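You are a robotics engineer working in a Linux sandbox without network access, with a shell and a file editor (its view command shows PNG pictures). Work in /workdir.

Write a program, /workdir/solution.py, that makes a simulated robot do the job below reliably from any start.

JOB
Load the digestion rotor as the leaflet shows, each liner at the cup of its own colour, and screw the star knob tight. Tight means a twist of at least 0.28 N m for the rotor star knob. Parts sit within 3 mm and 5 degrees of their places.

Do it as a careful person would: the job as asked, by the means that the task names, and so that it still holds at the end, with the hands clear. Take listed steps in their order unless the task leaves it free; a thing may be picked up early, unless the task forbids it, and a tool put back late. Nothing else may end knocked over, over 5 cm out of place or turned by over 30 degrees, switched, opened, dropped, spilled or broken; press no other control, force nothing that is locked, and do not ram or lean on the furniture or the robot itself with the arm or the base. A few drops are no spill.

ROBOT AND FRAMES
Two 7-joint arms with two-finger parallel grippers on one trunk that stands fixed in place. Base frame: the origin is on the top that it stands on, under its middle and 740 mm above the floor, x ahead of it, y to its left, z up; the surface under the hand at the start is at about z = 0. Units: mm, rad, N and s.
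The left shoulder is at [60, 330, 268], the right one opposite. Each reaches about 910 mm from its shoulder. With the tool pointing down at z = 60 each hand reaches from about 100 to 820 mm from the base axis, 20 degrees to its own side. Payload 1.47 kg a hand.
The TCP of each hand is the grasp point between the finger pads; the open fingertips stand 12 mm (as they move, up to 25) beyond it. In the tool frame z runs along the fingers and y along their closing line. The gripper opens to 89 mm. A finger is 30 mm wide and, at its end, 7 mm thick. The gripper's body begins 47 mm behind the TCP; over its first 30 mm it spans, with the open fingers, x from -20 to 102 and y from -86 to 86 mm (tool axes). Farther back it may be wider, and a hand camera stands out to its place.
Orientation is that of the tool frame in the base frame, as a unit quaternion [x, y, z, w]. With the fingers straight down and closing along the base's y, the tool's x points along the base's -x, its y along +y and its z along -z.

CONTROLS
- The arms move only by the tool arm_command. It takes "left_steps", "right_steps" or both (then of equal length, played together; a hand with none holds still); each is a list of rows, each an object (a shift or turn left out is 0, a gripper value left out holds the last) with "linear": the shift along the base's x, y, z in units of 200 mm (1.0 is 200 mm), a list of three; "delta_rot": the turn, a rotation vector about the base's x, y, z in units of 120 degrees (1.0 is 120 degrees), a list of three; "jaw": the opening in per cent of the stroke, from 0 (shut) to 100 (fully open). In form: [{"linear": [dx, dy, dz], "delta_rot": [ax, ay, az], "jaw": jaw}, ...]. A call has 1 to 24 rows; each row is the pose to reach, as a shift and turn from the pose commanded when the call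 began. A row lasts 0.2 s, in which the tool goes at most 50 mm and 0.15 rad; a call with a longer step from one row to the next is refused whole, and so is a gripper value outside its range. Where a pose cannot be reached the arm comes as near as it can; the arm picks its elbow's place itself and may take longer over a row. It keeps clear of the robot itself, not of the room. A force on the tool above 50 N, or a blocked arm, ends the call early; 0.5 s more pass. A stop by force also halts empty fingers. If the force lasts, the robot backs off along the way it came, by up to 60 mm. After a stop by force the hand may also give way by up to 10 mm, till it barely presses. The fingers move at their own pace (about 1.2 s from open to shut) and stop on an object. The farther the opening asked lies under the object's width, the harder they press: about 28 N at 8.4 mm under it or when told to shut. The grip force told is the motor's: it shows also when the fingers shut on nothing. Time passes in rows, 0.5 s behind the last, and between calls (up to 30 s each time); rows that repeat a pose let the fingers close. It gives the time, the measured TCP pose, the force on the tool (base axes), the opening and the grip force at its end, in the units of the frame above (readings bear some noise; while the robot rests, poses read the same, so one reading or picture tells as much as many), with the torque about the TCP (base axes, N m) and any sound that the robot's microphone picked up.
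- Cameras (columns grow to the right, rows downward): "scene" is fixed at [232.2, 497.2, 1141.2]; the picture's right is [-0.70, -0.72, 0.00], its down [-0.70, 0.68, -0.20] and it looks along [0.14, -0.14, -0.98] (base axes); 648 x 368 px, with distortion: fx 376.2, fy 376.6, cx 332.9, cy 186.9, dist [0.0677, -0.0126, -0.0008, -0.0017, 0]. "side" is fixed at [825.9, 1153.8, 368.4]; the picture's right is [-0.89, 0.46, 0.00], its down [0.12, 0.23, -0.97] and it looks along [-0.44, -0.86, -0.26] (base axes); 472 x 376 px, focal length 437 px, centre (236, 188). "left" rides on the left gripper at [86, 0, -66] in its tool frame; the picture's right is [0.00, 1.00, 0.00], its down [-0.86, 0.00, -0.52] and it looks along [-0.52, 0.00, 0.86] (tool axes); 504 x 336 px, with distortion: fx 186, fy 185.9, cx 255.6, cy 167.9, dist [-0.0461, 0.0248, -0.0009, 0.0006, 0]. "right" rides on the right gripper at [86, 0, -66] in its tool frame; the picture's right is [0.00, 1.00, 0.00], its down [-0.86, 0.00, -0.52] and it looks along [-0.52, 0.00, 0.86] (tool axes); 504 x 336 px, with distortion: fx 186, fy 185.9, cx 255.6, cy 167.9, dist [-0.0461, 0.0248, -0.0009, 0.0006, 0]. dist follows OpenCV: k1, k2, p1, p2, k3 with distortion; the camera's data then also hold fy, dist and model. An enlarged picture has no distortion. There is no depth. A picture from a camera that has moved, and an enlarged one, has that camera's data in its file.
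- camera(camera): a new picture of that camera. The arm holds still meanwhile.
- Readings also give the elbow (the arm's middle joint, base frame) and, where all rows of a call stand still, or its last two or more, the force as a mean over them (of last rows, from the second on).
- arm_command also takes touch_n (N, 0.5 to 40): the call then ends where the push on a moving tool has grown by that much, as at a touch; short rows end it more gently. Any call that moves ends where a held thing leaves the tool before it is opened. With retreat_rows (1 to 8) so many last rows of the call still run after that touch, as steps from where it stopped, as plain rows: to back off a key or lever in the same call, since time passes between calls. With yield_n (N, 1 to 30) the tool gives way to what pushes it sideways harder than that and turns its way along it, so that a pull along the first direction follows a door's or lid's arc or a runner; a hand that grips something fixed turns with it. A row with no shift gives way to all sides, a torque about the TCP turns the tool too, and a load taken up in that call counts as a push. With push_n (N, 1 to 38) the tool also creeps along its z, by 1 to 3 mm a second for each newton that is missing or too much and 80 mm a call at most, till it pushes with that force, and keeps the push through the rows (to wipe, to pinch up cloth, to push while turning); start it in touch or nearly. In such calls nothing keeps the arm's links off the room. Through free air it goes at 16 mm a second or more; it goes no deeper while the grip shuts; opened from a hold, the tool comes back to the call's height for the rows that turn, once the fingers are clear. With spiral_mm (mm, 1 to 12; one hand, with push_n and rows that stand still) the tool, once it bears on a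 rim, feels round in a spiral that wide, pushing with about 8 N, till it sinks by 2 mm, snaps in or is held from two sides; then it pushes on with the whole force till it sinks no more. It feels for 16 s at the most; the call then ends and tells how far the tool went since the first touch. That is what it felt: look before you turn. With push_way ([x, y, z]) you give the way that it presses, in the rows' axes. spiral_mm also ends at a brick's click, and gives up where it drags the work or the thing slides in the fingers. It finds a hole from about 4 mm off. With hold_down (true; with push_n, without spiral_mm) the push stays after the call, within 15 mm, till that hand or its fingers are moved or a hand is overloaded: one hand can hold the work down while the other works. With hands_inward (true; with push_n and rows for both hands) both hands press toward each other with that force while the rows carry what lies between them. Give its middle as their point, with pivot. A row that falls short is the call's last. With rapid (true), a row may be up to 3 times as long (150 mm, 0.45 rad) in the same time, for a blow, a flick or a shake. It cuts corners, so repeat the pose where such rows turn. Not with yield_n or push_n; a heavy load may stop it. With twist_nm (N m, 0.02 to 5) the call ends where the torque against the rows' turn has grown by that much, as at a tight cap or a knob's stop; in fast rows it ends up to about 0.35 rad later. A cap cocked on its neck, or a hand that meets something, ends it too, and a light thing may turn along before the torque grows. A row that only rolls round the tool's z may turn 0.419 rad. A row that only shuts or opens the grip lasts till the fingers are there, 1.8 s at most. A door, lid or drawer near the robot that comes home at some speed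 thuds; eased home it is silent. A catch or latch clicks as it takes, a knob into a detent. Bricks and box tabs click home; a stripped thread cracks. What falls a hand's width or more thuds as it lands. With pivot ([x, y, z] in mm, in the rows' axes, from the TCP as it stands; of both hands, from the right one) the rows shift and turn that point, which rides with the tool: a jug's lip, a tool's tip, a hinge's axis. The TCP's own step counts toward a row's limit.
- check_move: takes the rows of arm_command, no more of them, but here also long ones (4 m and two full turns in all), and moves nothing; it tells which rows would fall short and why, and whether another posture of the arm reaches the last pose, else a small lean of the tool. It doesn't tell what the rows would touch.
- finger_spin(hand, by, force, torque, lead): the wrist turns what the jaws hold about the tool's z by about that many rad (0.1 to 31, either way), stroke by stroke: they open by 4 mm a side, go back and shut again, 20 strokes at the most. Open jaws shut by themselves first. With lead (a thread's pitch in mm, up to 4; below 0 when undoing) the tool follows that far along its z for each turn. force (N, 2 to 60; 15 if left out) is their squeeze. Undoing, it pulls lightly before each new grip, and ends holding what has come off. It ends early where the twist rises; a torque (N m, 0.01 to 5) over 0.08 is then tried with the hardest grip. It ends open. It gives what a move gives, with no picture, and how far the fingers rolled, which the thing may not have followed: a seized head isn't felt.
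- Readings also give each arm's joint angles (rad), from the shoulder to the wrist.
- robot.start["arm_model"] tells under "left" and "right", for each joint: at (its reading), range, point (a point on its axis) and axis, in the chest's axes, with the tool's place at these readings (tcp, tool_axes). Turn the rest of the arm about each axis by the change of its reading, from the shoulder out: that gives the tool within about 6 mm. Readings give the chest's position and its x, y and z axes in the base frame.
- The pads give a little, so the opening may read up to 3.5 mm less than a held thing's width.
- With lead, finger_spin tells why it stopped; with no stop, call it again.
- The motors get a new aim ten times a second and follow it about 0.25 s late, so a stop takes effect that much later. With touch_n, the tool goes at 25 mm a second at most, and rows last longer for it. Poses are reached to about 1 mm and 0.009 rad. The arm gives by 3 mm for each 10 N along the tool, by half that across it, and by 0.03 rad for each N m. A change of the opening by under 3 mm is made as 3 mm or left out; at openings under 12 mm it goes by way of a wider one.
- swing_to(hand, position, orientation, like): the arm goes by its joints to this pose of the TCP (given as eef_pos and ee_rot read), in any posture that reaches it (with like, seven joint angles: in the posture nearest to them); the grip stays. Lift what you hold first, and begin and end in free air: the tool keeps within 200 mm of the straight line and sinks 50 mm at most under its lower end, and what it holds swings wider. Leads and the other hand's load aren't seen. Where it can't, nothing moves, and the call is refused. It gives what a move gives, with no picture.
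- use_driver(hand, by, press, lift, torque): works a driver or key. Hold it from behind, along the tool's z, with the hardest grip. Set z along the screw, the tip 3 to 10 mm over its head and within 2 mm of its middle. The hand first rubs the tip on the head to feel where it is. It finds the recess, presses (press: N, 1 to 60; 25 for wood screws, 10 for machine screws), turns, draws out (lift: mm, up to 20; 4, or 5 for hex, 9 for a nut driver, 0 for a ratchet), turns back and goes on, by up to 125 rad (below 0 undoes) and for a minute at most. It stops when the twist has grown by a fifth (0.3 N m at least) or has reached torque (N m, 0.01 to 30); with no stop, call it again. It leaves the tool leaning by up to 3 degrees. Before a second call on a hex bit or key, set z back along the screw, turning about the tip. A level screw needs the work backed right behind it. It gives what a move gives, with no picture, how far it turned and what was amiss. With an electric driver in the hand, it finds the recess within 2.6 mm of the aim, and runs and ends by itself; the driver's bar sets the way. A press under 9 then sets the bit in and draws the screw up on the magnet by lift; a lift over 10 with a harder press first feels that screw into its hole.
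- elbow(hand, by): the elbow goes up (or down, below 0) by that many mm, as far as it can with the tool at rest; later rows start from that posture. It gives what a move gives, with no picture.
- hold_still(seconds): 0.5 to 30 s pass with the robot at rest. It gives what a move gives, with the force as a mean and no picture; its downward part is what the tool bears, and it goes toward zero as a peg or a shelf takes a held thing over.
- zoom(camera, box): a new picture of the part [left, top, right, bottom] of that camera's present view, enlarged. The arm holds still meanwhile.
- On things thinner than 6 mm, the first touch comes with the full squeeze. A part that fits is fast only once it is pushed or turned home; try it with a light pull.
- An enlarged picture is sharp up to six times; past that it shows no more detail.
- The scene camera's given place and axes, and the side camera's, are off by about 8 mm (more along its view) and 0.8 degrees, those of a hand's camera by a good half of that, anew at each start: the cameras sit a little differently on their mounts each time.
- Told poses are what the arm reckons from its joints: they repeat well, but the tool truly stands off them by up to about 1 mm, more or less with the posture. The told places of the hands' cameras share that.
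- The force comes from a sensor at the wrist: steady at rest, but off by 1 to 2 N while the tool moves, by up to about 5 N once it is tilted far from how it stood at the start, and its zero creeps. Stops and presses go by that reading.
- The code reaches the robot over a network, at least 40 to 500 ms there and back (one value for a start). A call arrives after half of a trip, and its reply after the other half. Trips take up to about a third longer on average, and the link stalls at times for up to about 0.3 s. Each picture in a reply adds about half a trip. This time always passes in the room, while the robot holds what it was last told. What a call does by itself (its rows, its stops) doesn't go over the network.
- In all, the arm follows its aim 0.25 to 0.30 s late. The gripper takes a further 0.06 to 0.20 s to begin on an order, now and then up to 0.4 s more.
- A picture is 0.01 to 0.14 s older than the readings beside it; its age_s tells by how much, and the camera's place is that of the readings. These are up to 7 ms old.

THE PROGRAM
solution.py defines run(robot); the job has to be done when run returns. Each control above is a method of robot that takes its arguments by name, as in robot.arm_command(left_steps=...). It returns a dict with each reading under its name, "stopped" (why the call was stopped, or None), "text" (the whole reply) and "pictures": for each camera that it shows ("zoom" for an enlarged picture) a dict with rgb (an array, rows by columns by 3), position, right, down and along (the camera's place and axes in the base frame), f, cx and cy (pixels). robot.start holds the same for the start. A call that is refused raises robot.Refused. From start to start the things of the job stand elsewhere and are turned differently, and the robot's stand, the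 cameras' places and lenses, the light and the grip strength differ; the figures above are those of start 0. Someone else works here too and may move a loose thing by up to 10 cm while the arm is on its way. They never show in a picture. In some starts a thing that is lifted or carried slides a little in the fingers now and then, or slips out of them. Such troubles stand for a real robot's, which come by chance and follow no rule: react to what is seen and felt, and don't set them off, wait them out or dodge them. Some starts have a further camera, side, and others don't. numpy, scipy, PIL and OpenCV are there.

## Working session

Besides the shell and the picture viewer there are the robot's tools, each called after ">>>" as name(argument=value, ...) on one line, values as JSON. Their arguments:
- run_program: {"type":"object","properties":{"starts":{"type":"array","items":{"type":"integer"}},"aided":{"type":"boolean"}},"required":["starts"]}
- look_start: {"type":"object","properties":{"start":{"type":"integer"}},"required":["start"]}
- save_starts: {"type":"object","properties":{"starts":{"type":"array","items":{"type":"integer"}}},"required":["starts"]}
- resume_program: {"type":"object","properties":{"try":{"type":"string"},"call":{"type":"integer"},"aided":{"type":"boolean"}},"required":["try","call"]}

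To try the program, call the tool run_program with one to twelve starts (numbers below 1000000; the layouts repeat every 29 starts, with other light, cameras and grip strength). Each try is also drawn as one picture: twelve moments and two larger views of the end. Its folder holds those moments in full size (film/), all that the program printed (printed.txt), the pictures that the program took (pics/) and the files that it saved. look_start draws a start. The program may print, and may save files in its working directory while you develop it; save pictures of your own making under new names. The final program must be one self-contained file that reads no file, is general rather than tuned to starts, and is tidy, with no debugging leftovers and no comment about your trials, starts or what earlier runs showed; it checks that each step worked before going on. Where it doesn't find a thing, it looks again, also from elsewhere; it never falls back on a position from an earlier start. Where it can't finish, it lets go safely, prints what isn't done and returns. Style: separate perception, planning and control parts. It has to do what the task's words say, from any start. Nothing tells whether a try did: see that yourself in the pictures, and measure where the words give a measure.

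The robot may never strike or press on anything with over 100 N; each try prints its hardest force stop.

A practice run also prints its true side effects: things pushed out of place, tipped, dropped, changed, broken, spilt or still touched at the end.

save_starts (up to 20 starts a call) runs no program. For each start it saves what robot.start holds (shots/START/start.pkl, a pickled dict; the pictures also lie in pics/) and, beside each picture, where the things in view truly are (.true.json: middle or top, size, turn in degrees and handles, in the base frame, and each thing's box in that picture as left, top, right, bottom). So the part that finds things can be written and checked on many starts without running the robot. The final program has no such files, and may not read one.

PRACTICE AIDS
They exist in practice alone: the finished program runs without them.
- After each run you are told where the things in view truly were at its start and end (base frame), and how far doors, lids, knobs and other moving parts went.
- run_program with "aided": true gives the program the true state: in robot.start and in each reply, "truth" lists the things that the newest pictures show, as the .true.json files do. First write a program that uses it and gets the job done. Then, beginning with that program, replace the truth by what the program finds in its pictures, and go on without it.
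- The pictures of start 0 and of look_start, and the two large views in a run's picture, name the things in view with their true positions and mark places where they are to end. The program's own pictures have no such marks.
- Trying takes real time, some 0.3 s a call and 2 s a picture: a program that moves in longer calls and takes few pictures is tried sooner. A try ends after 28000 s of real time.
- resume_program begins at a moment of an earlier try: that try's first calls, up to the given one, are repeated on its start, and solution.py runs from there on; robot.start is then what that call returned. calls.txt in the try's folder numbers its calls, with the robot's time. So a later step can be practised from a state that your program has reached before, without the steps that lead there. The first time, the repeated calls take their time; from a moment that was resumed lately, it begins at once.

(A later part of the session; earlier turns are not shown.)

```bash
cd /workdir && cat src/g_control.py
```

```text
# ======================================================================================
# Control
# ======================================================================================

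class Trouble(Exception):
    """A step went otherwise than planned; after a new look it may be tried again."""


def straight(start, goal, step=40.0):
    """Tool poses a row apart along a straight line."""
    shift, rotation = goal.p - start.p, Rotation.from_matrix(goal.R @ start.R.T).as_rotvec()
    count = int(np.ceil(max(np.linalg.norm(shift) / step, np.linalg.norm(rotation) / 0.12, 1)))
    return [Pose(start.p + shift * i / count, spin(rotation * i / count) @ start.R) for i in range(1, count + 1)]


class Hand:
    """One arm with its gripper and camera."""
    ROWS_IN_A_CALL = 22

    def __init__(self, robot, side):
        self.robot, self.side, self.reading = robot, side, robot.start
        chest = Pose(np.array(self.reading["chest position"]), np.array(self.reading["chest axes"]).T)
        self.arm = Linkage(self.reading["arm_model"][side], chest)
        self.mount = np.zeros(6)
        self.lens = Picture(self.reading["pictures"][side], self.mount)
        self.camera_in_tool = self.tool.inverse() @ self.lens.told
        self.calibrated = False
        self.held = None   # the part in the fingers, with its pose in the tool frame

    # ---- Readings

    def read(self, name):
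        return np.asarray(self.reading[f"{self.side}_{name}"], float)

    @property
    def tool(self):
        return Pose(self.read("eef_pos"), Rotation.from_quat(self.read("ee_rot")).as_matrix())

    @property
    def gap(self):
        return float(self.read("finger_gap"))

    @property
    def load(self):
        """The held part, in the base frame."""
        return replace(self.held, pose=self.tool @ self.held.pose)

    def shape(self):
        return self.arm.shape(self.tool, self.read("elbow"))

    def skin(self):
        skin = hand_skin(round(self.gap))
        return skin if self.held is None else np.vstack([skin, thing_skin(self.held)])

    def grips(self, kind):
        """Whether the fingers press on something as wide as this kind of part."""
        return -5.0 < self.gap - GRIPS[kind].width < 3.0 and self.read("finger_force") > 5

    # ---- Pictures

    def picture(self):
        return Picture(self.robot.camera(camera=self.side)["pictures"][self.side], self.mount)

    def close_up(self, points):
        """An enlarged picture that holds these points."""
        view = copy(self.lens)
        view.told = self.tool @ self.camera_in_tool
        pixels = np.clip(view.project(points), 0, view.size)
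        size = view.size * np.clip(((np.ptp(pixels, axis=0) + 8) / view.size).max(), 1 / 6, 1)
        corner = np.clip((pixels.min(0) + pixels.max(0) - size) / 2, 0, view.size - size)
        box = [int(round(edge)) for edge in (*corner, *(corner + size))]
        return Picture(self.robot.zoom(camera=self.side, box=box)["pictures"]["zoom"], self.mount)

    # ---- Moves

    def rows(self, tools):
        now = self.tool
        return [{"linear": ((tool.p - now.p) / 200).tolist(),
                 "delta_rot": (Rotation.from_matrix(tool.R @ now.R.T).as_rotvec() / np.radians(120)).tolist()}
                for tool in tools]

    def call(self, method, **arguments):
        """One order to the robot; returns why it was stopped, or None."""
        try:
            self.reading = getattr(self.robot, method)(**arguments)
        except self.robot.Refused as refusal:
            raise Trouble(f"the robot refused a move: {refusal}")
        return self.reading["stopped"]

    def play(self, tools, **options):
        """Goes through tool poses, a row each; returns why it was stopped, or None."""
        calls = -(-len(tools) // self.ROWS_IN_A_CALL)
        for indices in np.array_split(np.arange(len(tools)), calls):
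            stopped = self.call("arm_command", **{f"{self.side}_steps": self.rows([tools[i] for i in indices])}, **options)
            if stopped:
                return stopped
        return None

    def check_way(self, goal):
        """Makes sure that the arm can go straight to a pose."""
        reply = self.robot.check_move(**{f"{self.side}_steps": self.rows(straight(self.tool, goal, 25.0))})
        if "fall short" in reply["text"]:
            log("check", reply["text"][:400])
            raise Trouble("the arm can't reach the pose")

    def follow(self, legs):
        """Goes along legs of tool poses, coming to rest at each corner."""
        tools = [tool for leg in legs for tool in leg + leg[-1:]]
        if not tools:
            return
        stopped = self.play(tools + tools[-1:])
        if stopped:
            raise Trouble(f"a move was stopped: {stopped}")
        if not self.tool.is_near(tools[-1], 4.0, 0.055):
            raise Trouble("the hand fell short of its goal")

    def move(self, goal, step=40.0):
        self.follow([straight(self.tool, goal, step)])

    def travel(self, goal, room):
        """Goes to a pose by a way that keeps clear of the room, and puts the elbow up."""
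        roll = -self.arm.sense * self.read("joint angles")[6]
        legs = plan_way(self.arm, room, self.tool, goal, self.skin(), roll)
        if legs is None:
            raise Trouble("there is no free way")
        self.follow(legs)
        tool = self.tool
        if np.linalg.norm(self.arm.posture(tool.p, tool.R)[0][1] - self.read("elbow")) > 70:
            self.call("elbow", hand=self.side, by=200)

    def feel_down(self, goal, edges=(), touch=4.0):
        """Goes straight down to a pose, slowly past the given tool heights; returns whether it touched."""
        heights, z = [], self.tool.p[2]
        while z > goal.p[2]:
            room_below = min([z - edge - 3.0 for edge in edges if z > edge - 2.5], default=20.0)
            z = max(z - np.clip(room_below, 1.2, 20.0), goal.p[2])
            heights.append(z)
        return bool(heights) and self.play([goal.raised(z - goal.p[2]) for z in heights], touch_n=touch) is not None

    def twist(self, angle, step=0.25, pitch=0.0, **options):
        """Turns the hand about the vertical, following a thread's pitch; returns why it was stopped, or None."""
        count = int(np.ceil(abs(angle) / step))
        rows = [{"linear": [0.0, 0.0, turned * pitch / (2 * np.pi) / 200], "delta_rot": [0.0, 0.0, turned / np.radians(120)]}
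                for turned in np.linspace(0, angle, count + 1)[1:].tolist()]
        return self.call("arm_command", **{f"{self.side}_steps": rows}, **options) if rows else None

    def set_gap(self, gap):
        self.call("arm_command", **{f"{self.side}_steps": [{"jaw": float(np.clip(100 * gap / FULL_GAP, 0, 100))}]})

    def release(self):
        self.set_gap(GRIPS[self.held.kind].width + RELEASE_SPARE)
        self.held = None


class Wrench:
    """A hand round the knob, which turns it clockwise in strokes between two limits (in knob steps from `tool`)."""

    def __init__(self, hand, tool, back, on):
        self.hand = hand
        self.tool = Pose(tool.p, turn(back * KNOB_STEP) @ tool.R)   # where the first stroke begins
        self.stroke = (back - on) * KNOB_STEP
        self.first, self.last = back, on
        self.used = 0.0    # of the present stroke
        self.sunk = 0.0    # mm of thread since the start
        self.zero = None   # the torque read with open fingers

    @property
    def twist(self):
        return self.hand.read("moment")[2] - self.zero

    def take_hold(self, needed):
        """Grips the knob with that much of the stroke still to come, going back for it if need be."""
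        hand = self.hand
        if self.zero is not None and self.stroke - self.used >= needed:
            return
        hand.set_gap(GRIPS[KNOB].width + PICK_SPARE)
        back = KNOB_STEP * np.floor(self.used / KNOB_STEP + 0.1)
        if hand.twist(back, step=0.4):
            raise Trouble("the hand was stopped on its way back")
        self.used -= back
        hand.move(Pose(self.tool.p - self.sunk * UP, turn(hand.tool.yaw) @ DOWN))
        self.zero = hand.read("moment")[2]
        hand.set_gap(GRIPS[KNOB].width - 10)
        if not hand.grips(KNOB):
            raise Trouble("the fingers did not close on the knob")

    def turn_on(self, angle, **options):
        start = self.hand.tool.yaw
        stopped = self.hand.twist(-angle, pitch=THREAD_PITCH, **options)
        turned = (start - self.hand.tool.yaw + 0.3) % (2 * np.pi) - 0.3
        self.used += turned
        self.sunk += turned * THREAD_PITCH / (2 * np.pi)
        if angle > 0.02: log("  turned", angle, turned, self.sunk, self.hand.tool.p - self.tool.p + self.sunk * UP, self.hand.gap, self.hand.read("contact_force"), self.hand.read("moment"), self.twist)
        return stopped

    def run(self, slowly):
        """Turns the knob on while it goes lightly; returns whether it met resistance."""
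        self.take_hold(0.3)
        step = 0.11 if slowly else 0.25
        return self.turn_on(min(self.stroke - self.used, 22 * step), step=step, twist_nm=0.1) is not None

    def tighten(self, wanted):
        """Turns on in small steps until the twist is what is wanted; returns the greatest twist.

        A single reading chatters while the pads are loaded, so the twist is the mean of the last few.
        """
        self.take_hold(0.9)
        readings, best = [], 0.0
        while best < wanted and len(readings) < (55 if best > 0.15 else 30):
            self.turn_on(0.016)
            readings.append(self.twist)
            best = max(best, sum(readings[-7:]) / 7)
        log("  tight", best, len(readings), np.array(readings[-14:]))
        return best
```

```bash
cd /workdir && sed -n 1,330p src/i_job.py
```

```text
# ======================================================================================
# The job
# ======================================================================================

class Unfinished(Exception):
    """The job can't be carried on."""


class RotorInDoubt(Trouble):
    """The rotor, or what is on it, is not as it was thought to be."""


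SEAT_HEIGHTS = {SLEEVE: 14.0, LINER: 14.0, LID: 110.0, CROSS: 123.0, KNOB: 153.0}   # of a seated part's underside
AIMED_TWIST, LEAST_TWIST = 0.43, 0.34   # N m, both with a margin over the 0.28 that is asked
SUPPORTS = {LINER: SLEEVE, LID: LINER}
GOOD_PLAN = 6.0   # the worth from which no better plan is looked for
SURE = 0.5   # the outline score from which a thing counts as seen


@dataclass(frozen=True)
class Seat:
    """Where a part belongs: at one of the four cups, or on the spindle."""
    kind: Kind
    cup: int = None
    colour: str = None

    def __str__(self):
        return self.kind.name + (f" at the {self.colour} cup" if self.colour else "")

    @property
    def pose(self):
        """In the rotor's frame."""
        middle = np.zeros(3) if self.cup is None else CUP_CIRCLE * toward(self.cup * np.pi / 2)
        return Pose.standing(*middle[:2], SEAT_HEIGHTS[self.kind])

    @property
    def rim(self):
        """The height at which the part's underside meets what it goes into or over."""
        if self.kind in SUPPORTS:
            return SEAT_HEIGHTS[SUPPORTS[self.kind]] + SUPPORTS[self.kind].height
        return CUP_TOP if self.kind is SLEEVE else SPINDLE_TOP

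    @property
    def hover(self):
        """The height at which the part's underside is carried over the rotor."""
        return max(OVER_ROTOR, self.rim + (55 if self.kind is CROSS else 35))

    def holds(self, part):
        """Whether a part, with its pose in the rotor's frame, sits well within the tolerances."""
        middle = part.kind.height / 2 * UP
        askew = abs(wrap(part.pose.yaw, np.pi / 2)) if part.kind is CROSS else 0.0
        return np.linalg.norm(part.pose.place(middle) - self.pose.place(middle)) < 2.4 and max(part.pose.tilt, askew) < 0.06

    def takes(self, part):
        return part.kind is self.kind and (part.kind is not LINER or part.colour == self.colour)


@dataclass
class Plan:
    """How a part is to be taken."""
    worth: float
    hand: Hand
    part: Thing
    tool: Pose
    direct: bool   # whether this grip can also seat it


class Bench:
    """What is known of the table, and the looking that keeps it up to date."""

    def __init__(self, robot):
        self.robot = robot
        self.hands = [Hand(robot, side) for side in ("left", "right")]
        self.hand, self.idle = self.hands
        self.rotor = self.leaflet = self.colours = None
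        self.doubt = 35.0
        self.loose = []     # parts on the table
        self.lost = []      # parts that are no longer where they were last seen
        self.loaded = {}    # seat: part, with its pose in the rotor's frame
        self.table = []     # spots where parts have stood

    # ---- What is known

    def assembly(self):
        return dict(zip(self.loaded, carried(self.rotor.pose, self.loaded.values())))

    def things(self):
        return [self.rotor, *self.assembly().values(), *self.loose]

    def room(self, other_arm=None):
        """What is in the way of the working arm, or of the idle one if the other arm's shape is given."""
        other_arm = self.idle.shape() if other_arm is None else other_arm
        return Room(self.things() + self.lost + MAST + other_arm, self.leaflet, self.doubt)

    def room_for(self, hand):
        """What will be in a hand's way once it is the working one."""
        return self.room() if hand is self.hand else self.room(self.hand.arm.shape(self.berths(self.hand)[0]))

    def berths(self, hand):
        other = next(other for other in self.hands if other is not hand)
        return parking_poses(hand.arm, self.room([]), np.linspace(other.arm.shoulder, self.rotor.pose.p, 8))

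    def screens(self, but=None):
        """What may hide a thing from the working hand's camera."""
        hand = self.hand
        near = [fingers(hand.tool, hand.gap)] + ([hand.load] if hand.held else [])
        return [thing for thing in self.things() + MAST + hand.shape()[:2] + near
                if but is None or thing.kind is not but.kind or np.linalg.norm(thing.pose.p - but.pose.p) > 12]

    def missing(self):
        """The kinds of which fewer parts are known than the kit has."""
        known = [*self.loose, *self.loaded.values(), *([self.hand.held] if self.hand.held else [])]
        return [kind for kind, count in KIT.items() if sum(part.kind is kind for part in known) < count]

    # ---- The first survey

    def survey(self):
        self.find_rotor_and_leaflet()
        self.hands.sort(key=lambda hand: level_distance(hand.arm.shoulder, self.rotor.pose.p))
        self.take_over(self.hands[0])
        pictures = []
        for picture in self.tour(self.rotor.pose.p, 350.0):
            pictures.append(picture)
            self.look_for_parts(picture)
        leaflet, evidence = refine_leaflet(pictures, self.leaflet)
        if evidence > 0.4:
            self.leaflet, self.doubt = leaflet, 6.0
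        self.search()

    def find_rotor_and_leaflet(self):
        pictures = [Picture(self.robot.start["pictures"][name]) for name in ("scene", "left", "right")]
        for roll in (0.0, 1.6, -1.6, None):
            self.leaflet, evidence = find_leaflet(pictures[-6:])
            centre = self.leaflet.place([0, -150, 0]) if evidence > 0.35 else np.array([350.0, 0, 0])
            pose, self.colours, score = max((find_rotor(picture, centre, 450) for picture in pictures[-3:]),
                                            key=lambda found: found[2])
            if evidence > 0.35 and score > 0.5:
                self.rotor = Thing(ROTOR, pose)
                return
            if roll is not None:
                for hand in self.hands:
                    start = polar(hand.arm, hand.tool)
                    hand.follow([polar_leg(hand.arm, start, np.array([start[0], 300, 500, roll, 0, 0, 0]))])
                pictures += [Picture(self.robot.camera(camera="scene")["pictures"]["scene"])]
                pictures += [hand.picture() for hand in self.hands]
        raise Unfinished("the rotor and its leaflet were not found")

    def take_over(self, hand):
        """Makes a hand the working one, with the other arm parked."""
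        self.hand, self.idle = sorted(self.hands, key=lambda other: other is not hand)
        for goal in self.berths(self.idle)[:12]:
            with suppress(Trouble):
                self.idle.travel(goal, self.room(hand.shape()))
                break
        if not hand.calibrated:
            self.calibrate()

    def visit(self, spot, height):
        """Takes the hand over a spot with its camera on four sides in turn, yielding at each."""
        rolls = np.array([-2.2, -0.75, 0.75, 2.2]) * (-1 if self.hand.arm.roll(self.hand.tool) > 0 else 1)
        for roll in rolls:
            goal = viewing_pose(self.hand.arm, self.room(), spot, height, roll, self.hand.skin())
            if goal is not None:
                with suppress(Trouble):
                    self.hand.travel(goal, self.room())
                    yield

    def tour(self, spot, height):
        return (self.hand.picture() for _ in self.visit(spot, height))

    def calibrate(self):
        """Finds how the hand's camera sits on its mount, and with that the rotor's true place."""
        for height in (265.0, 310.0, 240.0, 285.0):
            self.hand.mount[:] = 0
            sightings = []
            for _ in self.visit(self.rotor.pose.p, height):
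                picture = self.hand.close_up(self.rotor.pose.place(arc(115 if sightings else 140, 12, 16)[0]))
                rotor = self.sight_rotor(picture, 27.0)
                if rotor is not None:
                    sightings.append((picture, rotor))
                    self.rotor = Thing(ROTOR, Pose.standing(*rotor.pose.p[:2], yaw=rotor.pose.yaw))
            if len(sightings) >= 3:
                rotor, misfit = fit_mount(sightings, self.rotor, self.loaded.values())
                log("calibration", self.hand.side, self.hand.mount[:3] * 1e3, self.hand.mount[3:], misfit, [t.score for _, t in sightings])
                if misfit < 0.45:
                    self.rotor, self.hand.calibrated = rotor, True
                    return
        raise Unfinished("the rotor could not be measured")

    def sight_rotor(self, picture, depth):
        """The rotor as it appears in a picture, from a camera whose distance is in doubt by `depth`; or None."""
        riders = self.loaded.values()
        if riders:
            rotor, colours = find_loaded_rotor(picture, self.rotor, riders, self.colours), self.colours
        else:
            pose, colours, _ = find_rotor(picture, self.rotor.pose.p, 130)
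            quarter = colours.index(self.colours[0])
            rotor, colours = Thing(ROTOR, pose @ Pose.standing(0, 0, yaw=quarter * np.pi / 2)), colours[quarter:] + colours[:quarter]
        rotor = settle_at_any_depth(picture, rotor, carried(rotor.pose, riders), 4.5, depth)
        rotor = fit_pose(picture, rotor, carried(rotor.pose, riders), HELD if depth else STANDING)
        log("sight rotor", rotor.score, rotor.pose.p, rotor.pose.yaw)
        if rotor.score < 0.4:
            return None
        self.colours = colours
        return rotor

    def check_rotor(self):
        """Looks at the rotor from above until it is seen; returns whether it has moved."""
        before = self.rotor.pose
        for _ in self.visit(before.p, 330.0):
            rotor = self.sight_rotor(self.hand.close_up(before.place(arc(200, 12, 16)[0])), 0.0)
            if rotor is not None:
                self.rotor = Thing(ROTOR, Pose.standing(*rotor.pose.p[:2], yaw=rotor.pose.yaw))
                return level_distance(rotor.pose.p, before.p) > 4 or abs(wrap(rotor.pose.yaw - before.yaw)) > 0.05
        raise Unfinished("the rotor is no longer to be seen")

    # ---- Keeping track of the loose parts

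    def look_for_parts(self, picture):
        """Adds the missing parts that a wide picture hints at and a close-up bears out."""
        room = replace(self.room(), things=self.things() + MAST + [hand.shape()[0] for hand in self.hands])
        hints = find_parts(picture, self.missing(), self.rotor.pose.p, 640, self.screens(), room.could_stand)
        for hint in [hint for hint in hints if hint.score > 0.35][:20]:
            if hint.kind not in self.missing() or room.behind_leaflet(np.linspace(hint.top, picture.pose.p, 20)).min() < -room.doubt:
                continue
            close = self.hand.close_up(thing_skin(hint))
            part = fit_pose(close, settle(close, hint, self.screens(), 7.5, any_yaw=True), self.screens(), STANDING)
            if part.kind is LINER:
                part.colour = band_colour(close, part, self.screens())
            known = [other.colour for other in [*self.loose, *self.loaded.values()]]
            named = part.kind is not LINER or part.colour not in known + [None]
            apart = all(level_distance(part.pose.p, other.pose.p) > 28 for other in self.loose)
            log("hint", hint.kind.name, hint.pose.p[:2], hint.score, part.score, part.colour, coloured_like(close, part), apart)
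            if part.score > 0.6 and named and apart and coloured_like(close, part):
                self.loose.append(part)
                self.table.append(part.pose.p)
        self.lost = [part for part in self.lost if part.kind in self.missing()]

    def review(self, picture):
        """Brings the parts that a picture shows well up to date; those that are gone are looked for in it."""
        for part in list(self.loose):
            screens = self.screens(part)
            if picture.scale(part.top) < 0.5 or level_distance(part.top, picture.pose.p) > 260 \
                    or shown_share(picture, part, screens) < 0.7:
                continue
            seen = fit_pose(picture, settle(picture, part, screens, 6.0), screens, STANDING)
            if seen.score > 1.4 * SURE or seen.score > 0.7 * SURE and coloured_like(picture, seen):
                part.pose, part.score = Pose.standing(*seen.pose.p[:2], yaw=seen.pose.yaw), seen.score
            else:
                log("gone", part.kind.name, part.pose.p, seen.score)
                self.loose.remove(part)
                self.lost.append(part)
        if self.missing():
            self.look_for_parts(picture)

    def search(self, wanted=lambda: False):
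        """Looks from more and more places until all parts are known, or one that is wanted."""
        ring = self.rotor.pose.p + 300 * toward(self.leaflet.yaw + np.radians([0, 180, -60, -120]))
        spots = [part.pose.p for part in self.lost] + [self.rotor.pose.p] + list(ring)
        for spot in spots:
            if wanted() or not self.missing():
                return
            for picture in self.tour(spot, 320.0):
                self.review(picture)
                if not self.missing():
                    return


class Loader:
    """The steps of the leaflet."""
    TRIES = 7

    def __init__(self, bench):
        self.bench = bench
        self.checked = set()   # seats whose parts were seen to sit well
        self.tried = []        # tool poses that the present step has used
        self.twist = None      # of the knob, once it is tight

    @property
    def hand(self):
        return self.bench.hand

    def seats(self):
        cups = list(enumerate(self.bench.colours))
        return [Seat(kind, *cup) for kind in (SLEEVE, LINER, LID) for cup in cups] + [Seat(CROSS), Seat(KNOB)]

    def work(self):
        """Goes through the steps in their order, trying again after any trouble."""
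        troubles = Counter()
        while self.twist is None:
            seat = next((seat for seat in self.seats() if seat not in self.checked), None)
            try:
                if seat is None:
                    self.twist = self.tighten()
                else:
                    self.load(seat)
            except Trouble as trouble:
                print(f"{seat or 'tightening'}: {trouble}")
                troubles[seat] += 1
                if troubles[seat] == self.TRIES:
                    raise Unfinished(f"{self.TRIES} tries at one step failed")
                with suppress(Trouble):
                    self.recover(isinstance(trouble, RotorInDoubt))

    def load(self, seat):
        if self.hand.held and not seat.takes(self.hand.held):
            self.set_aside(seat)
        if seat not in self.bench.loaded:
            if self.hand.held is None:
                self.fetch(seat)
            self.insert(seat)
        self.inspect(seat)
        self.checked.add(seat)
        self.tried.clear()

    def untried_first(self, options):
        """Ranks (worth, tool pose) pairs anew, so that a second try differs from the first."""
        ranked = [(worth - 8 * sum(tool.is_near(other, 15.0, 0.15) for other in self.tried), tool) for worth, tool in options]
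        return sorted(ranked, key=lambda option: -option[0])

    # ---- Taking a part

    def put_options(self, hand, room, seat, hold):
        """Tool poses at which a hand seats a part held in this way, best first."""
        rotor = self.bench.rotor.pose
        place = rotor @ seat.pose
        outward = None if seat.cup is None else heading(place.p - rotor.p)
        room = room.cleared(place.p, SLEEVE, LINER)
```

```bash
cd /workdir && sed -n 331,660p src/i_job.py
```

```text
        return self.untried_first(put_poses(hand.arm, room, seat.kind, hold, place, seat.hover - place.p[2], outward))

    def plans(self, hand, seat, parts):
        """Ways for a hand to take one of these parts for a seat."""
        plans, room = [], self.bench.room_for(hand)
        for lean in np.radians(LEANS):
            for part in parts:
                for worth, tool in self.untried_first(pick_poses(hand.arm, room, part, lean))[:3 if part.kind is CROSS else 1]:
                    upright = abs(lean) < (0.01 if part.kind is KNOB else 0.6)
                    puts = self.put_options(hand, room, seat, tool.inverse() @ part.pose) if upright else []
                    worth = (min(worth, puts[0][0]) if puts else worth - 20) - 12 * abs(lean) - 4 * self.bench.hands.index(hand)
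                    plans.append(Plan(worth, hand, part, tool, bool(puts)))
            if any(plan.worth > 11 - 12 * abs(lean) for plan in plans):
                break
        return plans

    def best_plan(self, seat, parts):
        """The best way to take one of these parts, with the arm nearer to the rotor if that does well; or None."""
        plans = []
        for hand in self.bench.hands:
            if not any(plan.worth > GOOD_PLAN for plan in plans):
                plans += self.plans(hand, seat, parts)
        return max(plans, key=lambda plan: plan.worth, default=None)

    def fetch(self, seat):
        """Takes a part for a seat, setting it aside first where no grip would do for both taking and seating."""
        bench = self.bench
        for _ in range(3):
            bench.search(lambda: any(map(seat.takes, bench.loose)))
            parts = list(filter(seat.takes, bench.loose))
            if not parts:
                raise Unfinished(f"no part was found for the {seat}")
            plan = self.best_plan(seat, parts)
            if plan is None:
                raise Unfinished(f"the part for the {seat} is out of reach")
            log("choice", plan.hand.side, plan.worth, plan.direct)
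            if plan.hand is not self.hand:
                bench.take_over(plan.hand)
            self.pick(plan.part, plan.tool)
            if plan.direct:
                return
            self.set_aside(seat)
        raise Trouble("no grip was found that can seat the part")

    def pick(self, part, tool):
        bench, hand, grip = self.bench, self.hand, GRIPS[part.kind]
        planned = part.pose
        self.tried.append(tool)
        hand.set_gap(grip.width + PICK_SPARE)
        hand.travel(tool.raised(OVER_PARTS), bench.room())
        bench.review(hand.picture())
        if part not in bench.loose:
            raise Trouble("the part is no longer where it was")
        tool = part.pose @ planned.inverse() @ tool if part.kind.period else tool.shifted(part.pose.p - planned.p)
        log("pick", part.kind.name, part.colour, part.pose.p, "moved", part.pose.p - planned.p, part.score, polar(hand.arm, tool))
        if not best_descents(hand.arm, bench.room().without(part), [tool], grip.width + PICK_SPARE, OVER_PARTS):
            raise Trouble("the way down to the part is not free")
        self.grip(part, tool)
        bench.loose.remove(part)
        hand.follow([straight(hand.tool, tool.raised(12), 6.0), straight(tool.raised(12), tool.raised(OVER_PARTS), 30.0)])
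        self.check_grip()

    def grip(self, part, tool):
        """Comes down on a part from straight above and closes on it."""
        hand, grip = self.hand, GRIPS[part.kind]
        hand.check_way(tool)
        hand.move(tool.raised(hand.tool.p[2] - tool.p[2]))
        if hand.feel_down(tool, touch=5.0):
            raise Trouble("the fingers met something on the way down")
        hand.set_gap(grip.width - 10)
        log("gripped", hand.gap, hand.read("finger_force"), hand.tool.p - tool.p, hand.read("contact_force"))
        if not hand.grips(part.kind):
            raise Trouble("the fingers did not close on the part")
        hold = hand.tool.inverse() @ part.pose
        hand.held = replace(part, pose=Pose(hold.p * [1, 0, 1], hold.R))

    def check_grip(self):
        if not self.hand.grips(self.hand.held.kind):
            raise Trouble("the part has left the fingers")

    def free_spot(self, seat):
        """A tool pose that stands the held part on the table, where a better grip is to be had if there is such a spot."""
        bench, hand = self.bench, self.hand
        kind, room = hand.held.kind, bench.room()
        spots = np.array([(a + b) / 2 for a, b in itertools.combinations_with_replacement(bench.table, 2)]) * [1, 1, 0]
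        worth = np.minimum(room.distance(spots + 10 * UP) - kind.radius, 70)
        worth -= 0.2 * np.maximum(np.abs(level_distance(spots, hand.arm.shoulder) - 390) - 120, 0)
        tried, tools = [], []
        for spot in spots[np.argsort(-worth)]:
            if len(tried) < 15 and all(level_distance(spot, other) > 50 for other in tried):
                tried.append(spot)
                for _, tool in put_poses(hand.arm, room, kind, hand.held.pose, Pose.standing(*spot[:2]), OVER_PARTS)[:1]:
                    tools.append(tool)
                    plan = self.best_plan(seat, carried(tool, [hand.held]))
                    if plan is not None and plan.direct:
                        return tool
        if not tools:
            raise Unfinished(f"there is no free spot to set the {kind.name} down")
        return tools[0]

    def set_aside(self, seat):
        """Stands the held part on the table."""
        bench, hand = self.bench, self.hand
        tool = self.free_spot(seat)
        place = tool @ hand.held.pose
        hand.travel(tool.raised(OVER_PARTS), bench.room())
        self.measure_held(hand.close_up(thing_skin(hand.load)))
        tool = place @ hand.held.pose.inverse()
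        hand.move(tool.raised(15), 25.0)
        hand.feel_down(tool.raised(-4), [tool.p[2]])
        bench.loose.append(replace(hand.held, pose=Pose.standing(*place.p[:2], yaw=place.yaw)))
        hand.release()
        hand.move(tool.raised(OVER_PARTS), 30.0)

    # ---- Seating a part

    def measure_held(self, picture):
        hand = self.hand
        self.check_grip()
        seen = find_held(picture, hand.load, hand.tool, [fingers(hand.tool, hand.gap)])
        change = hand.held.pose.inverse() @ hand.tool.inverse() @ seen.pose
        log("held", seen.score, "shift", change.p, "turn", Rotation.from_matrix(change.R).as_rotvec(degrees=True), "gap", hand.gap)
        debug_picture(picture, [seen], [fingers(hand.tool, hand.gap)], "held")
        if seen.score < SURE:
            raise Trouble("the part in the fingers could not be made out")
        hand.held = replace(hand.held, pose=hand.tool.inverse() @ seen.pose)

    def measure(self, picture, thing, slack):
        screens = self.bench.screens(thing)
        seen = fit_pose(picture, settle(picture, thing, screens, 4.5), screens, slack)
        log("measure", thing.kind.name, seen.score, "shift", seen.pose.p - thing.pose.p, "top", seen.top - thing.top, "tilt", np.degrees(seen.pose.tilt))
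        debug_picture(picture, [seen], screens, "measure")
        if seen.score < 0.7 * SURE:
            raise RotorInDoubt(f"the {thing.kind.name} is not where it was")
        return seen

    def aim(self, seat, place, whole):
        """Measures the held part and its seat in one picture; returns the part's pose when seated."""
        bench, hand = self.bench, self.hand
        below = replace(seat, kind=SUPPORTS.get(seat.kind))
        support = bench.rotor if whole or below not in bench.loaded else bench.assembly()[below]
        picture = hand.close_up(np.vstack([thing_skin(hand.load), thing_skin(support)]))
        self.measure_held(picture)
        seen = self.measure(picture, support, STANDING if support is bench.rotor else LEANING)
        if support is bench.rotor:
            bench.rotor = replace(seen, pose=Pose.standing(*seen.pose.p, yaw=seen.pose.yaw))
            middle = bench.rotor.pose.place(seat.pose.p)
        else:
            middle = seen.top + (seat.pose.p[2] - seat.rim) * UP
            ideal = (bench.rotor.pose.place(seat.pose.p) - middle) * [1, 1, 0]
            middle += ideal * min(0.4 / np.linalg.norm(ideal), 1.0)
        yaw = place.yaw - (wrap(place.yaw - bench.rotor.pose.yaw, np.pi / 2) if seat.kind is CROSS else 0)
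        return Pose.standing(*middle, yaw=yaw)

    def insert(self, seat):
        bench, hand = self.bench, self.hand
        options = self.put_options(hand, bench.room(), seat, hand.held.pose)
        if not options:
            self.set_aside(seat)
            raise Trouble("this grip can't seat the part")
        if seat.kind is KNOB:
            options.sort(key=lambda option: -min(hand.arm.roll(option[1]), 2.1) - min(option[0], 8))
        tool = options[0][1]
        self.tried.append(tool)
        log("put", seat, options[0][0], polar(hand.arm, tool))
        place = tool @ hand.held.pose
        hand.travel(tool.raised(seat.hover - place.p[2]), bench.room())
        place = self.aim(seat, place, whole=True)
        hover = min(seat.hover, seat.rim + (55 if seat.kind is CROSS else 35)) - place.p[2]
        for _ in range(3):
            hand.move(place.raised(hover) @ hand.held.pose.inverse(), 25.0)
            place = self.aim(seat, place, whole=False)
            log("  off", hand.load.pose.p - place.p, np.degrees(hand.load.pose.tilt), hand.read("joint angles"))
            if level_distance(hand.load.pose.p, place.p) < 1.5 and hand.load.pose.tilt < 0.03:
                break
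        tool = place @ hand.held.pose.inverse()
        hand.check_way(tool)
        rim = tool.p[2] + seat.rim - seat.pose.p[2]
        hand.move(tool.raised(rim - tool.p[2] + 8), 15.0)
        edges = [rim, tool.p[2]] + {CROSS: [tool.p[2] + 15], KNOB: [rim - 5]}.get(seat.kind, [])
        free = THREAD_LENGTH if seat.kind is KNOB else 0.0
        for touch in (4.0, 7.0, 10.0):
            touched = hand.feel_down(tool.raised(free - 3), edges, touch)
            self.check_grip()
            if hand.tool.p[2] < tool.p[2] + free + 1.5 or hand.read("contact_force")[2] > 6:
                break
        if seat.kind is KNOB:
            hand.twist(max(free_turns(hand.arm, bench.room(), hand.tool)[1] * KNOB_STEP, -4.5), push_n=5.0)
        short = hand.tool.p[2] - tool.p[2] - free
        log("  down", touched, "short", short, hand.tool.p - tool.p, hand.read("contact_force"), hand.gap)
        if short > (1.5 if free else 4.0):
            hand.move(hand.tool.raised(hover - free - short), 10.0)
            raise Trouble(f"the part stopped {short:.0f} mm short of its seat")
        if not touched and not free:
            hand.move(hand.tool.raised(hover - short), 10.0)
            raise RotorInDoubt("the part did not meet its seat")
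        part = hand.load
        bench.loaded[seat] = replace(part, pose=bench.rotor.pose.inverse() @ part.pose)
        hand.release()
        hand.move(hand.tool.raised(max(70.0, OVER_ROTOR + 25 - tool.p[2])), 20.0)

    def sight(self, seat):
        """Measures a loaded part from where the hand is or, failing that, from other sides."""
        bench, hand = self.bench, self.hand
        for _ in itertools.chain([None], bench.visit(bench.assembly()[seat].pose.p, 265.0)):
            part = bench.assembly()[seat]
            with suppress(Trouble):
                picture = hand.close_up(thing_skin(part))
                seen = self.measure_knob(picture, part) if seat.kind is KNOB else self.measure(picture, part, LEANING)
                bench.loaded[seat] = replace(seen, pose=bench.rotor.pose.inverse() @ seen.pose)
                return seen
        return None

    def inspect(self, seat):
        """Checks that a part sits in its place, and takes it out again if not."""
        bench, hand = self.bench, self.hand
        part = self.sight(seat)
        if part is None:
            bench.lost.append(bench.assembly()[seat])
            del bench.loaded[seat]
            raise Trouble("the part is not in its seat")
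        log("  seated", seat, bench.loaded[seat].pose.p - seat.pose.p, np.degrees(part.pose.tilt))
        if seat.kind is KNOB or seat.holds(bench.loaded[seat]):
            return
        room = bench.room().cleared(part.pose.p, SLEEVE, LINER, part.kind)
        for lean in np.radians(LEANS):
            for _, tool in pick_poses(hand.arm, room, part, lean)[:1]:
                rise = seat.hover - part.pose.p[2]
                hand.set_gap(GRIPS[part.kind].width + RELEASE_SPARE)
                hand.travel(tool.raised(rise), bench.room())
                self.grip(part, tool)
                del bench.loaded[seat]
                hand.move(tool.raised(rise), 8.0)
                raise Trouble("the part sat off its place")
        raise Unfinished(f"the {seat} sits off its place")

    # ---- The knob

    def measure_knob(self, picture, knob):
        """The knob on the spindle, at any height of the thread and any turn."""
        screens = self.bench.screens(knob)
        guesses = [replace(knob, pose=Pose.standing(*knob.pose.p[:2], SEAT_HEIGHTS[KNOB] + height))
                   for height in np.arange(0, THREAD_LENGTH + 1, 1.5)]
        seen = max((settle(picture, guess, screens, 1.0, any_yaw=True) for guess in guesses), key=lambda thing: thing.score)
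        seen = fit_pose(picture, replace(seen, pose=Pose(np.append(knob.pose.p[:2], seen.pose.p[2]), seen.pose.R)), screens, ON_SPINDLE)
        log("measure knob", seen.score, seen.pose.p - knob.pose.p, seen.pose.p[2], seen.pose.yaw)
        debug_picture(picture, [seen], screens, "knob")
        if seen.score < 0.7 * SURE:
            raise Trouble("the knob could not be made out")
        return seen

    def tighten(self):
        """Runs the knob down its thread, stroke by stroke, and tightens it; returns the twist."""
        bench, hand, seat = self.bench, self.hand, Seat(KNOB)
        knob = self.sight(seat)
        if knob is None:
            raise Trouble("the knob is not to be seen on the spindle")
        room = bench.room().cleared(knob.pose.p, KNOB)
        grips = pick_poses(hand.arm, room, knob, 0.0, rise=70.0)
        if not grips:
            raise Unfinished("the knob is out of the hand's reach")
        wrench = Wrench(hand, grips[0][1], *free_turns(hand.arm, room, grips[0][1]))
        log("wrench", wrench.first, wrench.last, knob.pose.p[2])
        hand.set_gap(GRIPS[KNOB].width + PICK_SPARE)
        hand.travel(wrench.tool.raised(70), bench.room())
        hand.move(wrench.tool.raised(25), 25.0)
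        if hand.feel_down(wrench.tool, touch=5.0):
            raise Trouble("the fingers met something on the way down")
        twist, left = 0.0, knob.pose.p[2] - seat.pose.p[2]
        for _ in range(80):
            if wrench.run(slowly=left - wrench.sunk < 2.0):
                twist = wrench.tighten(AIMED_TWIST)
            if twist >= LEAST_TWIST or wrench.sunk > left + 4.0:
                break
        hand.set_gap(GRIPS[KNOB].width + PICK_SPARE)
        hand.move(hand.tool.raised(70), 20.0)
        if twist < LEAST_TWIST:
            raise Trouble("the knob did not come tight")
        return twist

    def recover(self, rotor_in_doubt):
        """Gets the hand back into free air, and the knowledge of the table up to date."""
        bench, hand = self.bench, self.hand
        if hand.held and not hand.grips(hand.held.kind):
            bench.lost.append(replace(hand.held, pose=Pose.standing(*hand.load.pose.p[:2])))
            hand.held = None
            log("lost at", hand.tool.p, hand.gap)
            debug_picture(hand.picture(), [], [], "lost")
        if hand.held is None:
            hand.set_gap(max(hand.gap + 6, 50))
        lowest = hand.tool.place(hand.skin())[:, 2].min()
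        with suppress(Trouble):
            if lowest < OVER_PARTS:
                hand.move(hand.tool.raised(OVER_PARTS - lowest), 20.0)
        bench.review(hand.picture())
        if rotor_in_doubt and bench.check_rotor():
            self.checked.clear()


def run(robot):
    bench = Bench(robot)
    try:
        bench.survey()
        log("parts", [(part.kind.name, part.colour, part.pose.p.round()[:2].tolist()) for part in bench.loose], bench.missing())
        loader = Loader(bench)
        loader.work()
        print(f"knob tightened to {loader.twist:.2f} N m")
        loader.sight(Seat(KNOB))
        log("final knob", bench.loaded[Seat(KNOB)].pose.p)
        bench.hand.move(bench.hand.tool.raised(80))
    except Unfinished as reason:
        print("Not done:", reason)
```

```bash
cd /workdir && cat slides.py && ls runs | tail -20 && python3 slides.py runs/015_start6 runs/015_start18 runs/015_start26 2>&1 | head -60; grep -h "check" runs/015_start27/log.txt | head -3; cat dev_x.py m5.py t_seq.py
```

```text
import sys,re,numpy as np
for d in sys.argv[1:]:
    out=[];sc=[];kind=''
    for l in open(d+'/log.txt'):
        m=re.match(r' *\d+ pick (\w+)',l)
        if m: kind=m.group(1)
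        m=re.match(r' *(\d+) held ([\d.]+) shift \[(.*?)\] turn \[(.*?)\]',l)
        if m:
            s=np.array(m.group(3).split(),float);t=np.array(m.group(4).split(),float);sc.append(float(m.group(2)))
            if np.linalg.norm(s)>2.6 or np.linalg.norm(t[:2])>1.5 or sc[-1]<0.62: out.append((m.group(1),kind,sc[-1],s.round(1).tolist(),t.round(1).tolist()))
    print(d,'min score %.2f'%min(sc or [0]),out)
010_start0
011_start1
011_start2
011_start3
011_start4
012_start10
012_start5
012_start6
012_start7
012_start8
012_start9
013_start7
014_start7
015_start18
015_start20
015_start26
015_start27
015_start5
015_start6
016_start27
runs/015_start6 min score 0.76 []
runs/015_start18 min score 0.61 [('65', 'sleeve', 0.61, [2.5, 0.4, -16.8], [0.3, 2.6, -0.3]), ('67', 'sleeve', 0.88, [-0.9, -0.5, -3.5], [-0.2, -2.9, 4.2]), ('123', 'sleeve', 0.84, [-0.4, 1.4, -13.0], [0.3, 0.2, -2.4])]
runs/015_start26 min score 0.66 [('76', 'sleeve', 0.77, [-2.6, -0.3, 0.2], [0.2, 0.1, 4.4])]
import pickle
def revive(robot, n):
    """a Bench for a resumed try"""
    s = pickle.load(open('/workdir/shots/%d/start.pkl' % n, 'rb'))
    class R:
        Refused = robot.Refused
        start = s
        def __getattr__(self, k): return getattr(robot, k)
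    b = Bench(R())
    for h in b.hands: h.reading = robot.start
    return b
def run(robot):
    np.set_printoptions(precision=2, suppress=True, linewidth=200)
    b = revive(robot, 27); l, r = b.hands
    print(r.tool.p, polar(r.arm, r.tool), r.read('joint angles'), r.read('elbow'), l.tool.p, l.read('elbow'))
    for z in (294, 250, 200, 130):
        for roll in (2.27, 1.5, -1.5, 0):
            goal = from_polar(r.arm, np.array([1.33, 597, z, roll, 0, 0, 0]))
            t = robot.check_move(right_steps=r.rows([goal]))['text']
            print(z, roll, t[:330].replace('\n', '|') if z == 294 and roll > 1 else t[:110].replace('\n', '|'))
from devlib import *
import built,time,sys
built.log=lambda *a:None
class Fake:
    def __init__(s,n): s.start=start(n)
def set_tool(h,tool):
    h.reading=dict(h.reading); h.reading[h.side+'_eef_pos']=tool.p; h.reading[h.side+'_ee_rot']=Rotation.from_matrix(tool.R).as_quat(); h.reading[h.side+'_elbow']=h.arm.posture(tool.p,tool.R)[0][1]
def bench_of(n,noise=1.0):
    rng=np.random.default_rng(n)
    s=start(n)
    for k,v in s['pictures'].items(): pass
    b=Bench(Fake(n)); T=true_things(n)
    for t in T: t.pose=t.pose.shifted(np.append(rng.normal(0,noise,2),0))
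    b.rotor=[t for t in T if t.kind is ROTOR][0]; b.loose=[t for t in T if t.kind is not ROTOR]; b.leaflet=true_leaflet(n); b.doubt=6; b.colours=list(HUES); b.table=[t.pose.p for t in b.loose]
    b.hands.sort(key=lambda hand: level_distance(hand.arm.shoulder, b.rotor.pose.p))
    return b
def take(b,h):
    b.hand,b.idle=sorted(b.hands,key=lambda o:o is not h)
    for k,g in enumerate(b.berths(b.idle)[:12]):
        if plan_way(b.idle.arm,b.room(h.shape()),b.idle.tool,g,b.idle.skin()) is not None: set_tool(b.idle,g); break
    else: print('NO PARK')
    if k: print('berth',k)
def way(b,goal):
    h=b.hand; w=plan_way(h.arm,b.room(),h.tool,goal,h.skin()); set_tool(h,goal); return '' if w is not None else '!NOWAY'
if __name__=='__main__':
  for n in (map(int,sys.argv[1:]) if len(sys.argv)>1 else range(29)):
    if n==24: continue
    t0=time.time(); b=bench_of(n); take(b,b.hands[0]); L=Loader(b); out=[]
    set_tool(b.hand,viewing_pose(b.hand.arm,b.room(),b.rotor.pose.p,350,0,b.hand.skin()))
    for seat in L.seats():
        for i in range(3):
            plan=L.best_plan(seat,list(filter(seat.takes,b.loose)))
            if plan is None: out.append(f'{seat.kind.name}:NONE'); break
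            if plan.hand is not b.hand: take(b,plan.hand)
            h=b.hand; h.reading[h.side+'_finger_gap']=GRIPS[seat.kind].width+14
            w=way(b,plan.tool.raised(OVER_PARTS))
            lean=round(np.degrees(np.arccos(-plan.tool.R[2,2])))
            b.loose.remove(plan.part); h.held=replace(plan.part,pose=plan.tool.inverse()@plan.part.pose); h.reading[h.side+'_finger_gap']=GRIPS[seat.kind].width
            if plan.direct:
                o=L.put_options(h,b.room(),seat,h.held.pose)
                w+=way(b,o[0][1].raised(seat.hover-seat.pose.p[2]))
            else:
                tool=L.free_spot(seat); w+=way(b,tool.raised(OVER_PARTS)); b.loose.append(carried(tool,[h.held])[0])
            if h is not b.hands[0] or plan.worth<7 or w or lean>10: out.append(f'{seat.kind.name}:{"" if h is b.hands[0] else "OTHER "}{plan.worth:.0f} l{lean}{"" if plan.direct else " relay"}{w}')
            h.held=None
            if plan.direct: b.loaded[seat]=replace(plan.part,pose=seat.pose); break
    room=b.room(); knob=b.assembly()[Seat(KNOB)] if Seat(KNOB) in b.loaded else None
    if knob:
        room.things=[t for t in room.things if t.kind is not KNOB]; g=pick_poses(b.hand.arm,room,knob,0.,70.)
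        out.append(str(g and free_turns(b.hand.arm,room,g[0][1])))
    print(n,[(h.side[0],polar(h.arm,b.berths(h)[0])[:3].round(1).tolist()) for h in b.hands],out,'%.0fs'%(time.time()-t0),flush=True)
```

```bash
cd /workdir && cat runs/016_start27/printed.txt | cut -c1-420 | head -20; for s in 6 18 26; do echo == $s; grep -E "pick |left the tool|lost at" runs/015_start$s/log.txt | cut -c1-110 | head -14; done
```

```text
[215.1 216.  288.9] [  1.29 567.63 288.9    2.08  -0.    -0.    -0.  ] [ 1.6   0.33 -0.38  1.46  0.13  1.37 -2.16] [  75.8 -187.9  529. ] [-249.7  443.1  550.3] [ 38. 272. 559.]
294 2.27 right hand would fall short: row 1 (row 1: the arm would meet the other arm; short by 37.0 mm and 0.209 rad; no clear posture reaches the last pose from here; it does with the tool turned by [0.175, 0.489, 0.0] rad about the base axes)
294 1.5 right hand would fall short: row 1 (row 1: the arm would meet the other arm; short by 36.0 mm and 0.524 rad; no clear posture reaches the last pose from here)
294 -1.5 right hand would fall short: row 1 (row 1: the arm would meet the other arm; short by 36.0 mm and 2.723 rad; n
294 0 right hand would fall short: row 1 (row 1: the arm would meet the other arm; short by 32.0 mm and 1.763 rad; n
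250 2.27 right hand would fall short: row 1 (row 1: the arm would meet the other arm; short by 52.0 mm and 0.209 rad; n
250 1.5 right hand would fall short: row 1 (row 1: the arm would meet the other arm; short by 52.0 mm and 0.524 rad; n
250 -1.5 right hand would fall short: row 1 (row 1: the arm would meet the other arm; short by 53.0 mm and 2.723 rad; n
250 0 right hand would fall short: row 1 (row 1: the arm would meet the other arm; short by 46.0 mm and 1.763 rad; n
200 2.27 right hand would fall short: row 1 (row 1: the arm would meet the other arm; short by 94.0 mm and 0.209 rad; n
200 1.5 right hand would fall short: row 1 (row 1: the arm would meet the other arm; short by 93.0 mm and 0.524 rad; n
200 -1.5 right hand would fall short: row 1 (row 1: the arm would meet the other arm; short by 95.0 mm and 2.705 rad; n
200 0 right hand would fall short: row 1 (row 1: the arm would meet the other arm; short by 83.0 mm and 1.763 rad; n
130 2.27 right hand would fall short: row 1 (row 1: the arm would meet the other arm; short by 158.0 mm and 0.227 rad; 
130 1.5 right hand would fall short: row 1 (row 1: the arm would meet the robot's body; short by 132.0 mm and 0.436 ra
130 -1.5 right hand would fall short: row 1 (row 1: the arm would meet the other arm; short by 157.0 mm and 2.635 rad; 
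130 0 right hand would fall short: row 1 (row 1: the arm would meet the other arm; short by 141.0 mm and 1.763 rad; 
== 6
 48 pick sleeve None [258.3  460.53   0.  ] moved [0.47 0.   0.06] 0.92 [  0.58 237.37  83.66  -0.02   0.     
 54     [call 54 arm_command] stopped in row 5 (left hand): the held thing left the tool; the commanded pose i
 54 PRINT sleeve at the green cup: a move was stopped: stopped in row 5 (left hand): the held thing left the t
 54 lost at [357.  357.7 253.3] 30.00
 61 pick sleeve None [509.61 554.74   0.  ] moved [0.09 0.42 0.09] 0.92 [  0.46 502.61  83.66   0.03   0.     
 79 pick sleeve None [320.15 409.98   0.  ] moved [ 0.28 -0.52  0.08] 0.93 [  0.3  272.1   83.66  -0.09   0.  
100 pick sleeve None [165.81 311.37   0.  ] moved [-0.01 -0.42  0.03] 0.90 [ -0.18 109.5   87.71  -0.1    0.  
119 pick sleeve None [ 93.62 246.21   0.  ] moved [-0.23  1.1   0.  ] 0.91 [-1.19 93.8  88.49 -0.11  0.    0.5
137 pick liner green [404.28 137.67   0.  ] moved [-0.51  0.69  0.03] 0.83 [ -0.51 394.22 111.38   0.03   0.  
157 pick liner blue [267.6   60.49   0.  ] moved [-0.23 -0.44  0.  ] 0.85 [ -0.91 340.05 111.38  -0.08   0.   
177 pick liner red [400.74  52.54   0.  ] moved [-1.19  0.21  0.  ] 0.82 [ -0.68 439.28 111.38   0.01   0.    
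182     [call 182 arm_command] stopped in row 8 (left hand): the held thing left the tool; the commanded pose 
182 PRINT liner at the red cup: a move was stopped: stopped in row 8 (left hand): the held thing left the tool
182 lost at [400.5  52.7 232.2] 22.00
== 18
 58 pick sleeve None [613.44 368.04   0.  ] moved [ 1.21 -0.42  0.13] 0.93 [  0.07 554.74  83.66  -0.02   0.  
 78 pick sleeve None [561.82 229.55   0.  ] moved [-0.05  0.63  0.  ] 0.92 [ -0.2  511.8   83.66   0.07   0.  
 96 pick sleeve None [486.52 626.12   0.  ] moved [1.46 0.71 0.11] 0.93 [  0.61 519.18  83.66  -0.05   0.     
116 pick sleeve None [223.99 283.15   0.  ] moved [ 0.55 -0.23  0.  ] 0.95 [ -0.28 171.58  86.08  -0.1    0.  
134 pick liner green [268.24  -8.46   0.  ] moved [ 0.51 -0.95  0.  ] 0.80 [ -1.02 397.48 111.38  -0.07   0.  
153 pick liner blue [165.01  66.69   0.  ] moved [0.06 0.21 0.  ] 0.83 [ -1.19 283.57 111.38  -0.02   0.     0
159     [call 159 arm_command] stopped in row 9 (left hand): the held thing left the tool; the commanded pose 
159 PRINT liner at the blue cup: a move was stopped: stopped in row 9 (left hand): the held thing left the too
159 lost at [271.2 101.9 261.8] 21.70
== 26
 50 pick sleeve None [483.78 465.39   0.  ] moved [0.59 0.43 0.07] 0.89 [  0.31 444.79  83.66  -0.04   0.     
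 68 pick sleeve None [607.22 303.29   0.  ] moved [-0.2   0.21  0.  ] 0.92 [ -0.05 548.78  86.08  -0.09   0.  
 88 pick sleeve None [418.49 358.52   0.  ] moved [ 0.14 -1.41  0.  ] 0.91 [  0.08 359.52  83.66  -0.08   0.  
118 pick sleeve None [184.09 337.15   0.  ] moved [-0.01  0.84 -0.  ] 0.87 [  0.06 126.37  87.71  -0.11   0.  
138 pick liner red [281.64   6.27   0.  ] moved [-0.47 -0.9  -0.04] 0.78 [ -0.97 392.28 111.38  -0.06   0.    
158 pick liner yellow [226.53 104.92   0.  ] moved [-0.51  0.84  0.  ] 0.78 [ -0.93 279.93 111.38   0.07   0. 
177 pick liner green [329.15 -35.96   0.  ] moved [-0.31 -0.39  0.  ] 0.77 [ -0.94 454.21 111.38  -0.05   0.  
183     [call 183 arm_command] stopped in row 5 (left hand): the held thing left the tool; the commanded pose 
183 PRINT liner at the green cup: a move was stopped: stopped in row 5 (left hand): the held thing left the to
183 lost at [350.4  98.1 275.8] 21.60
```

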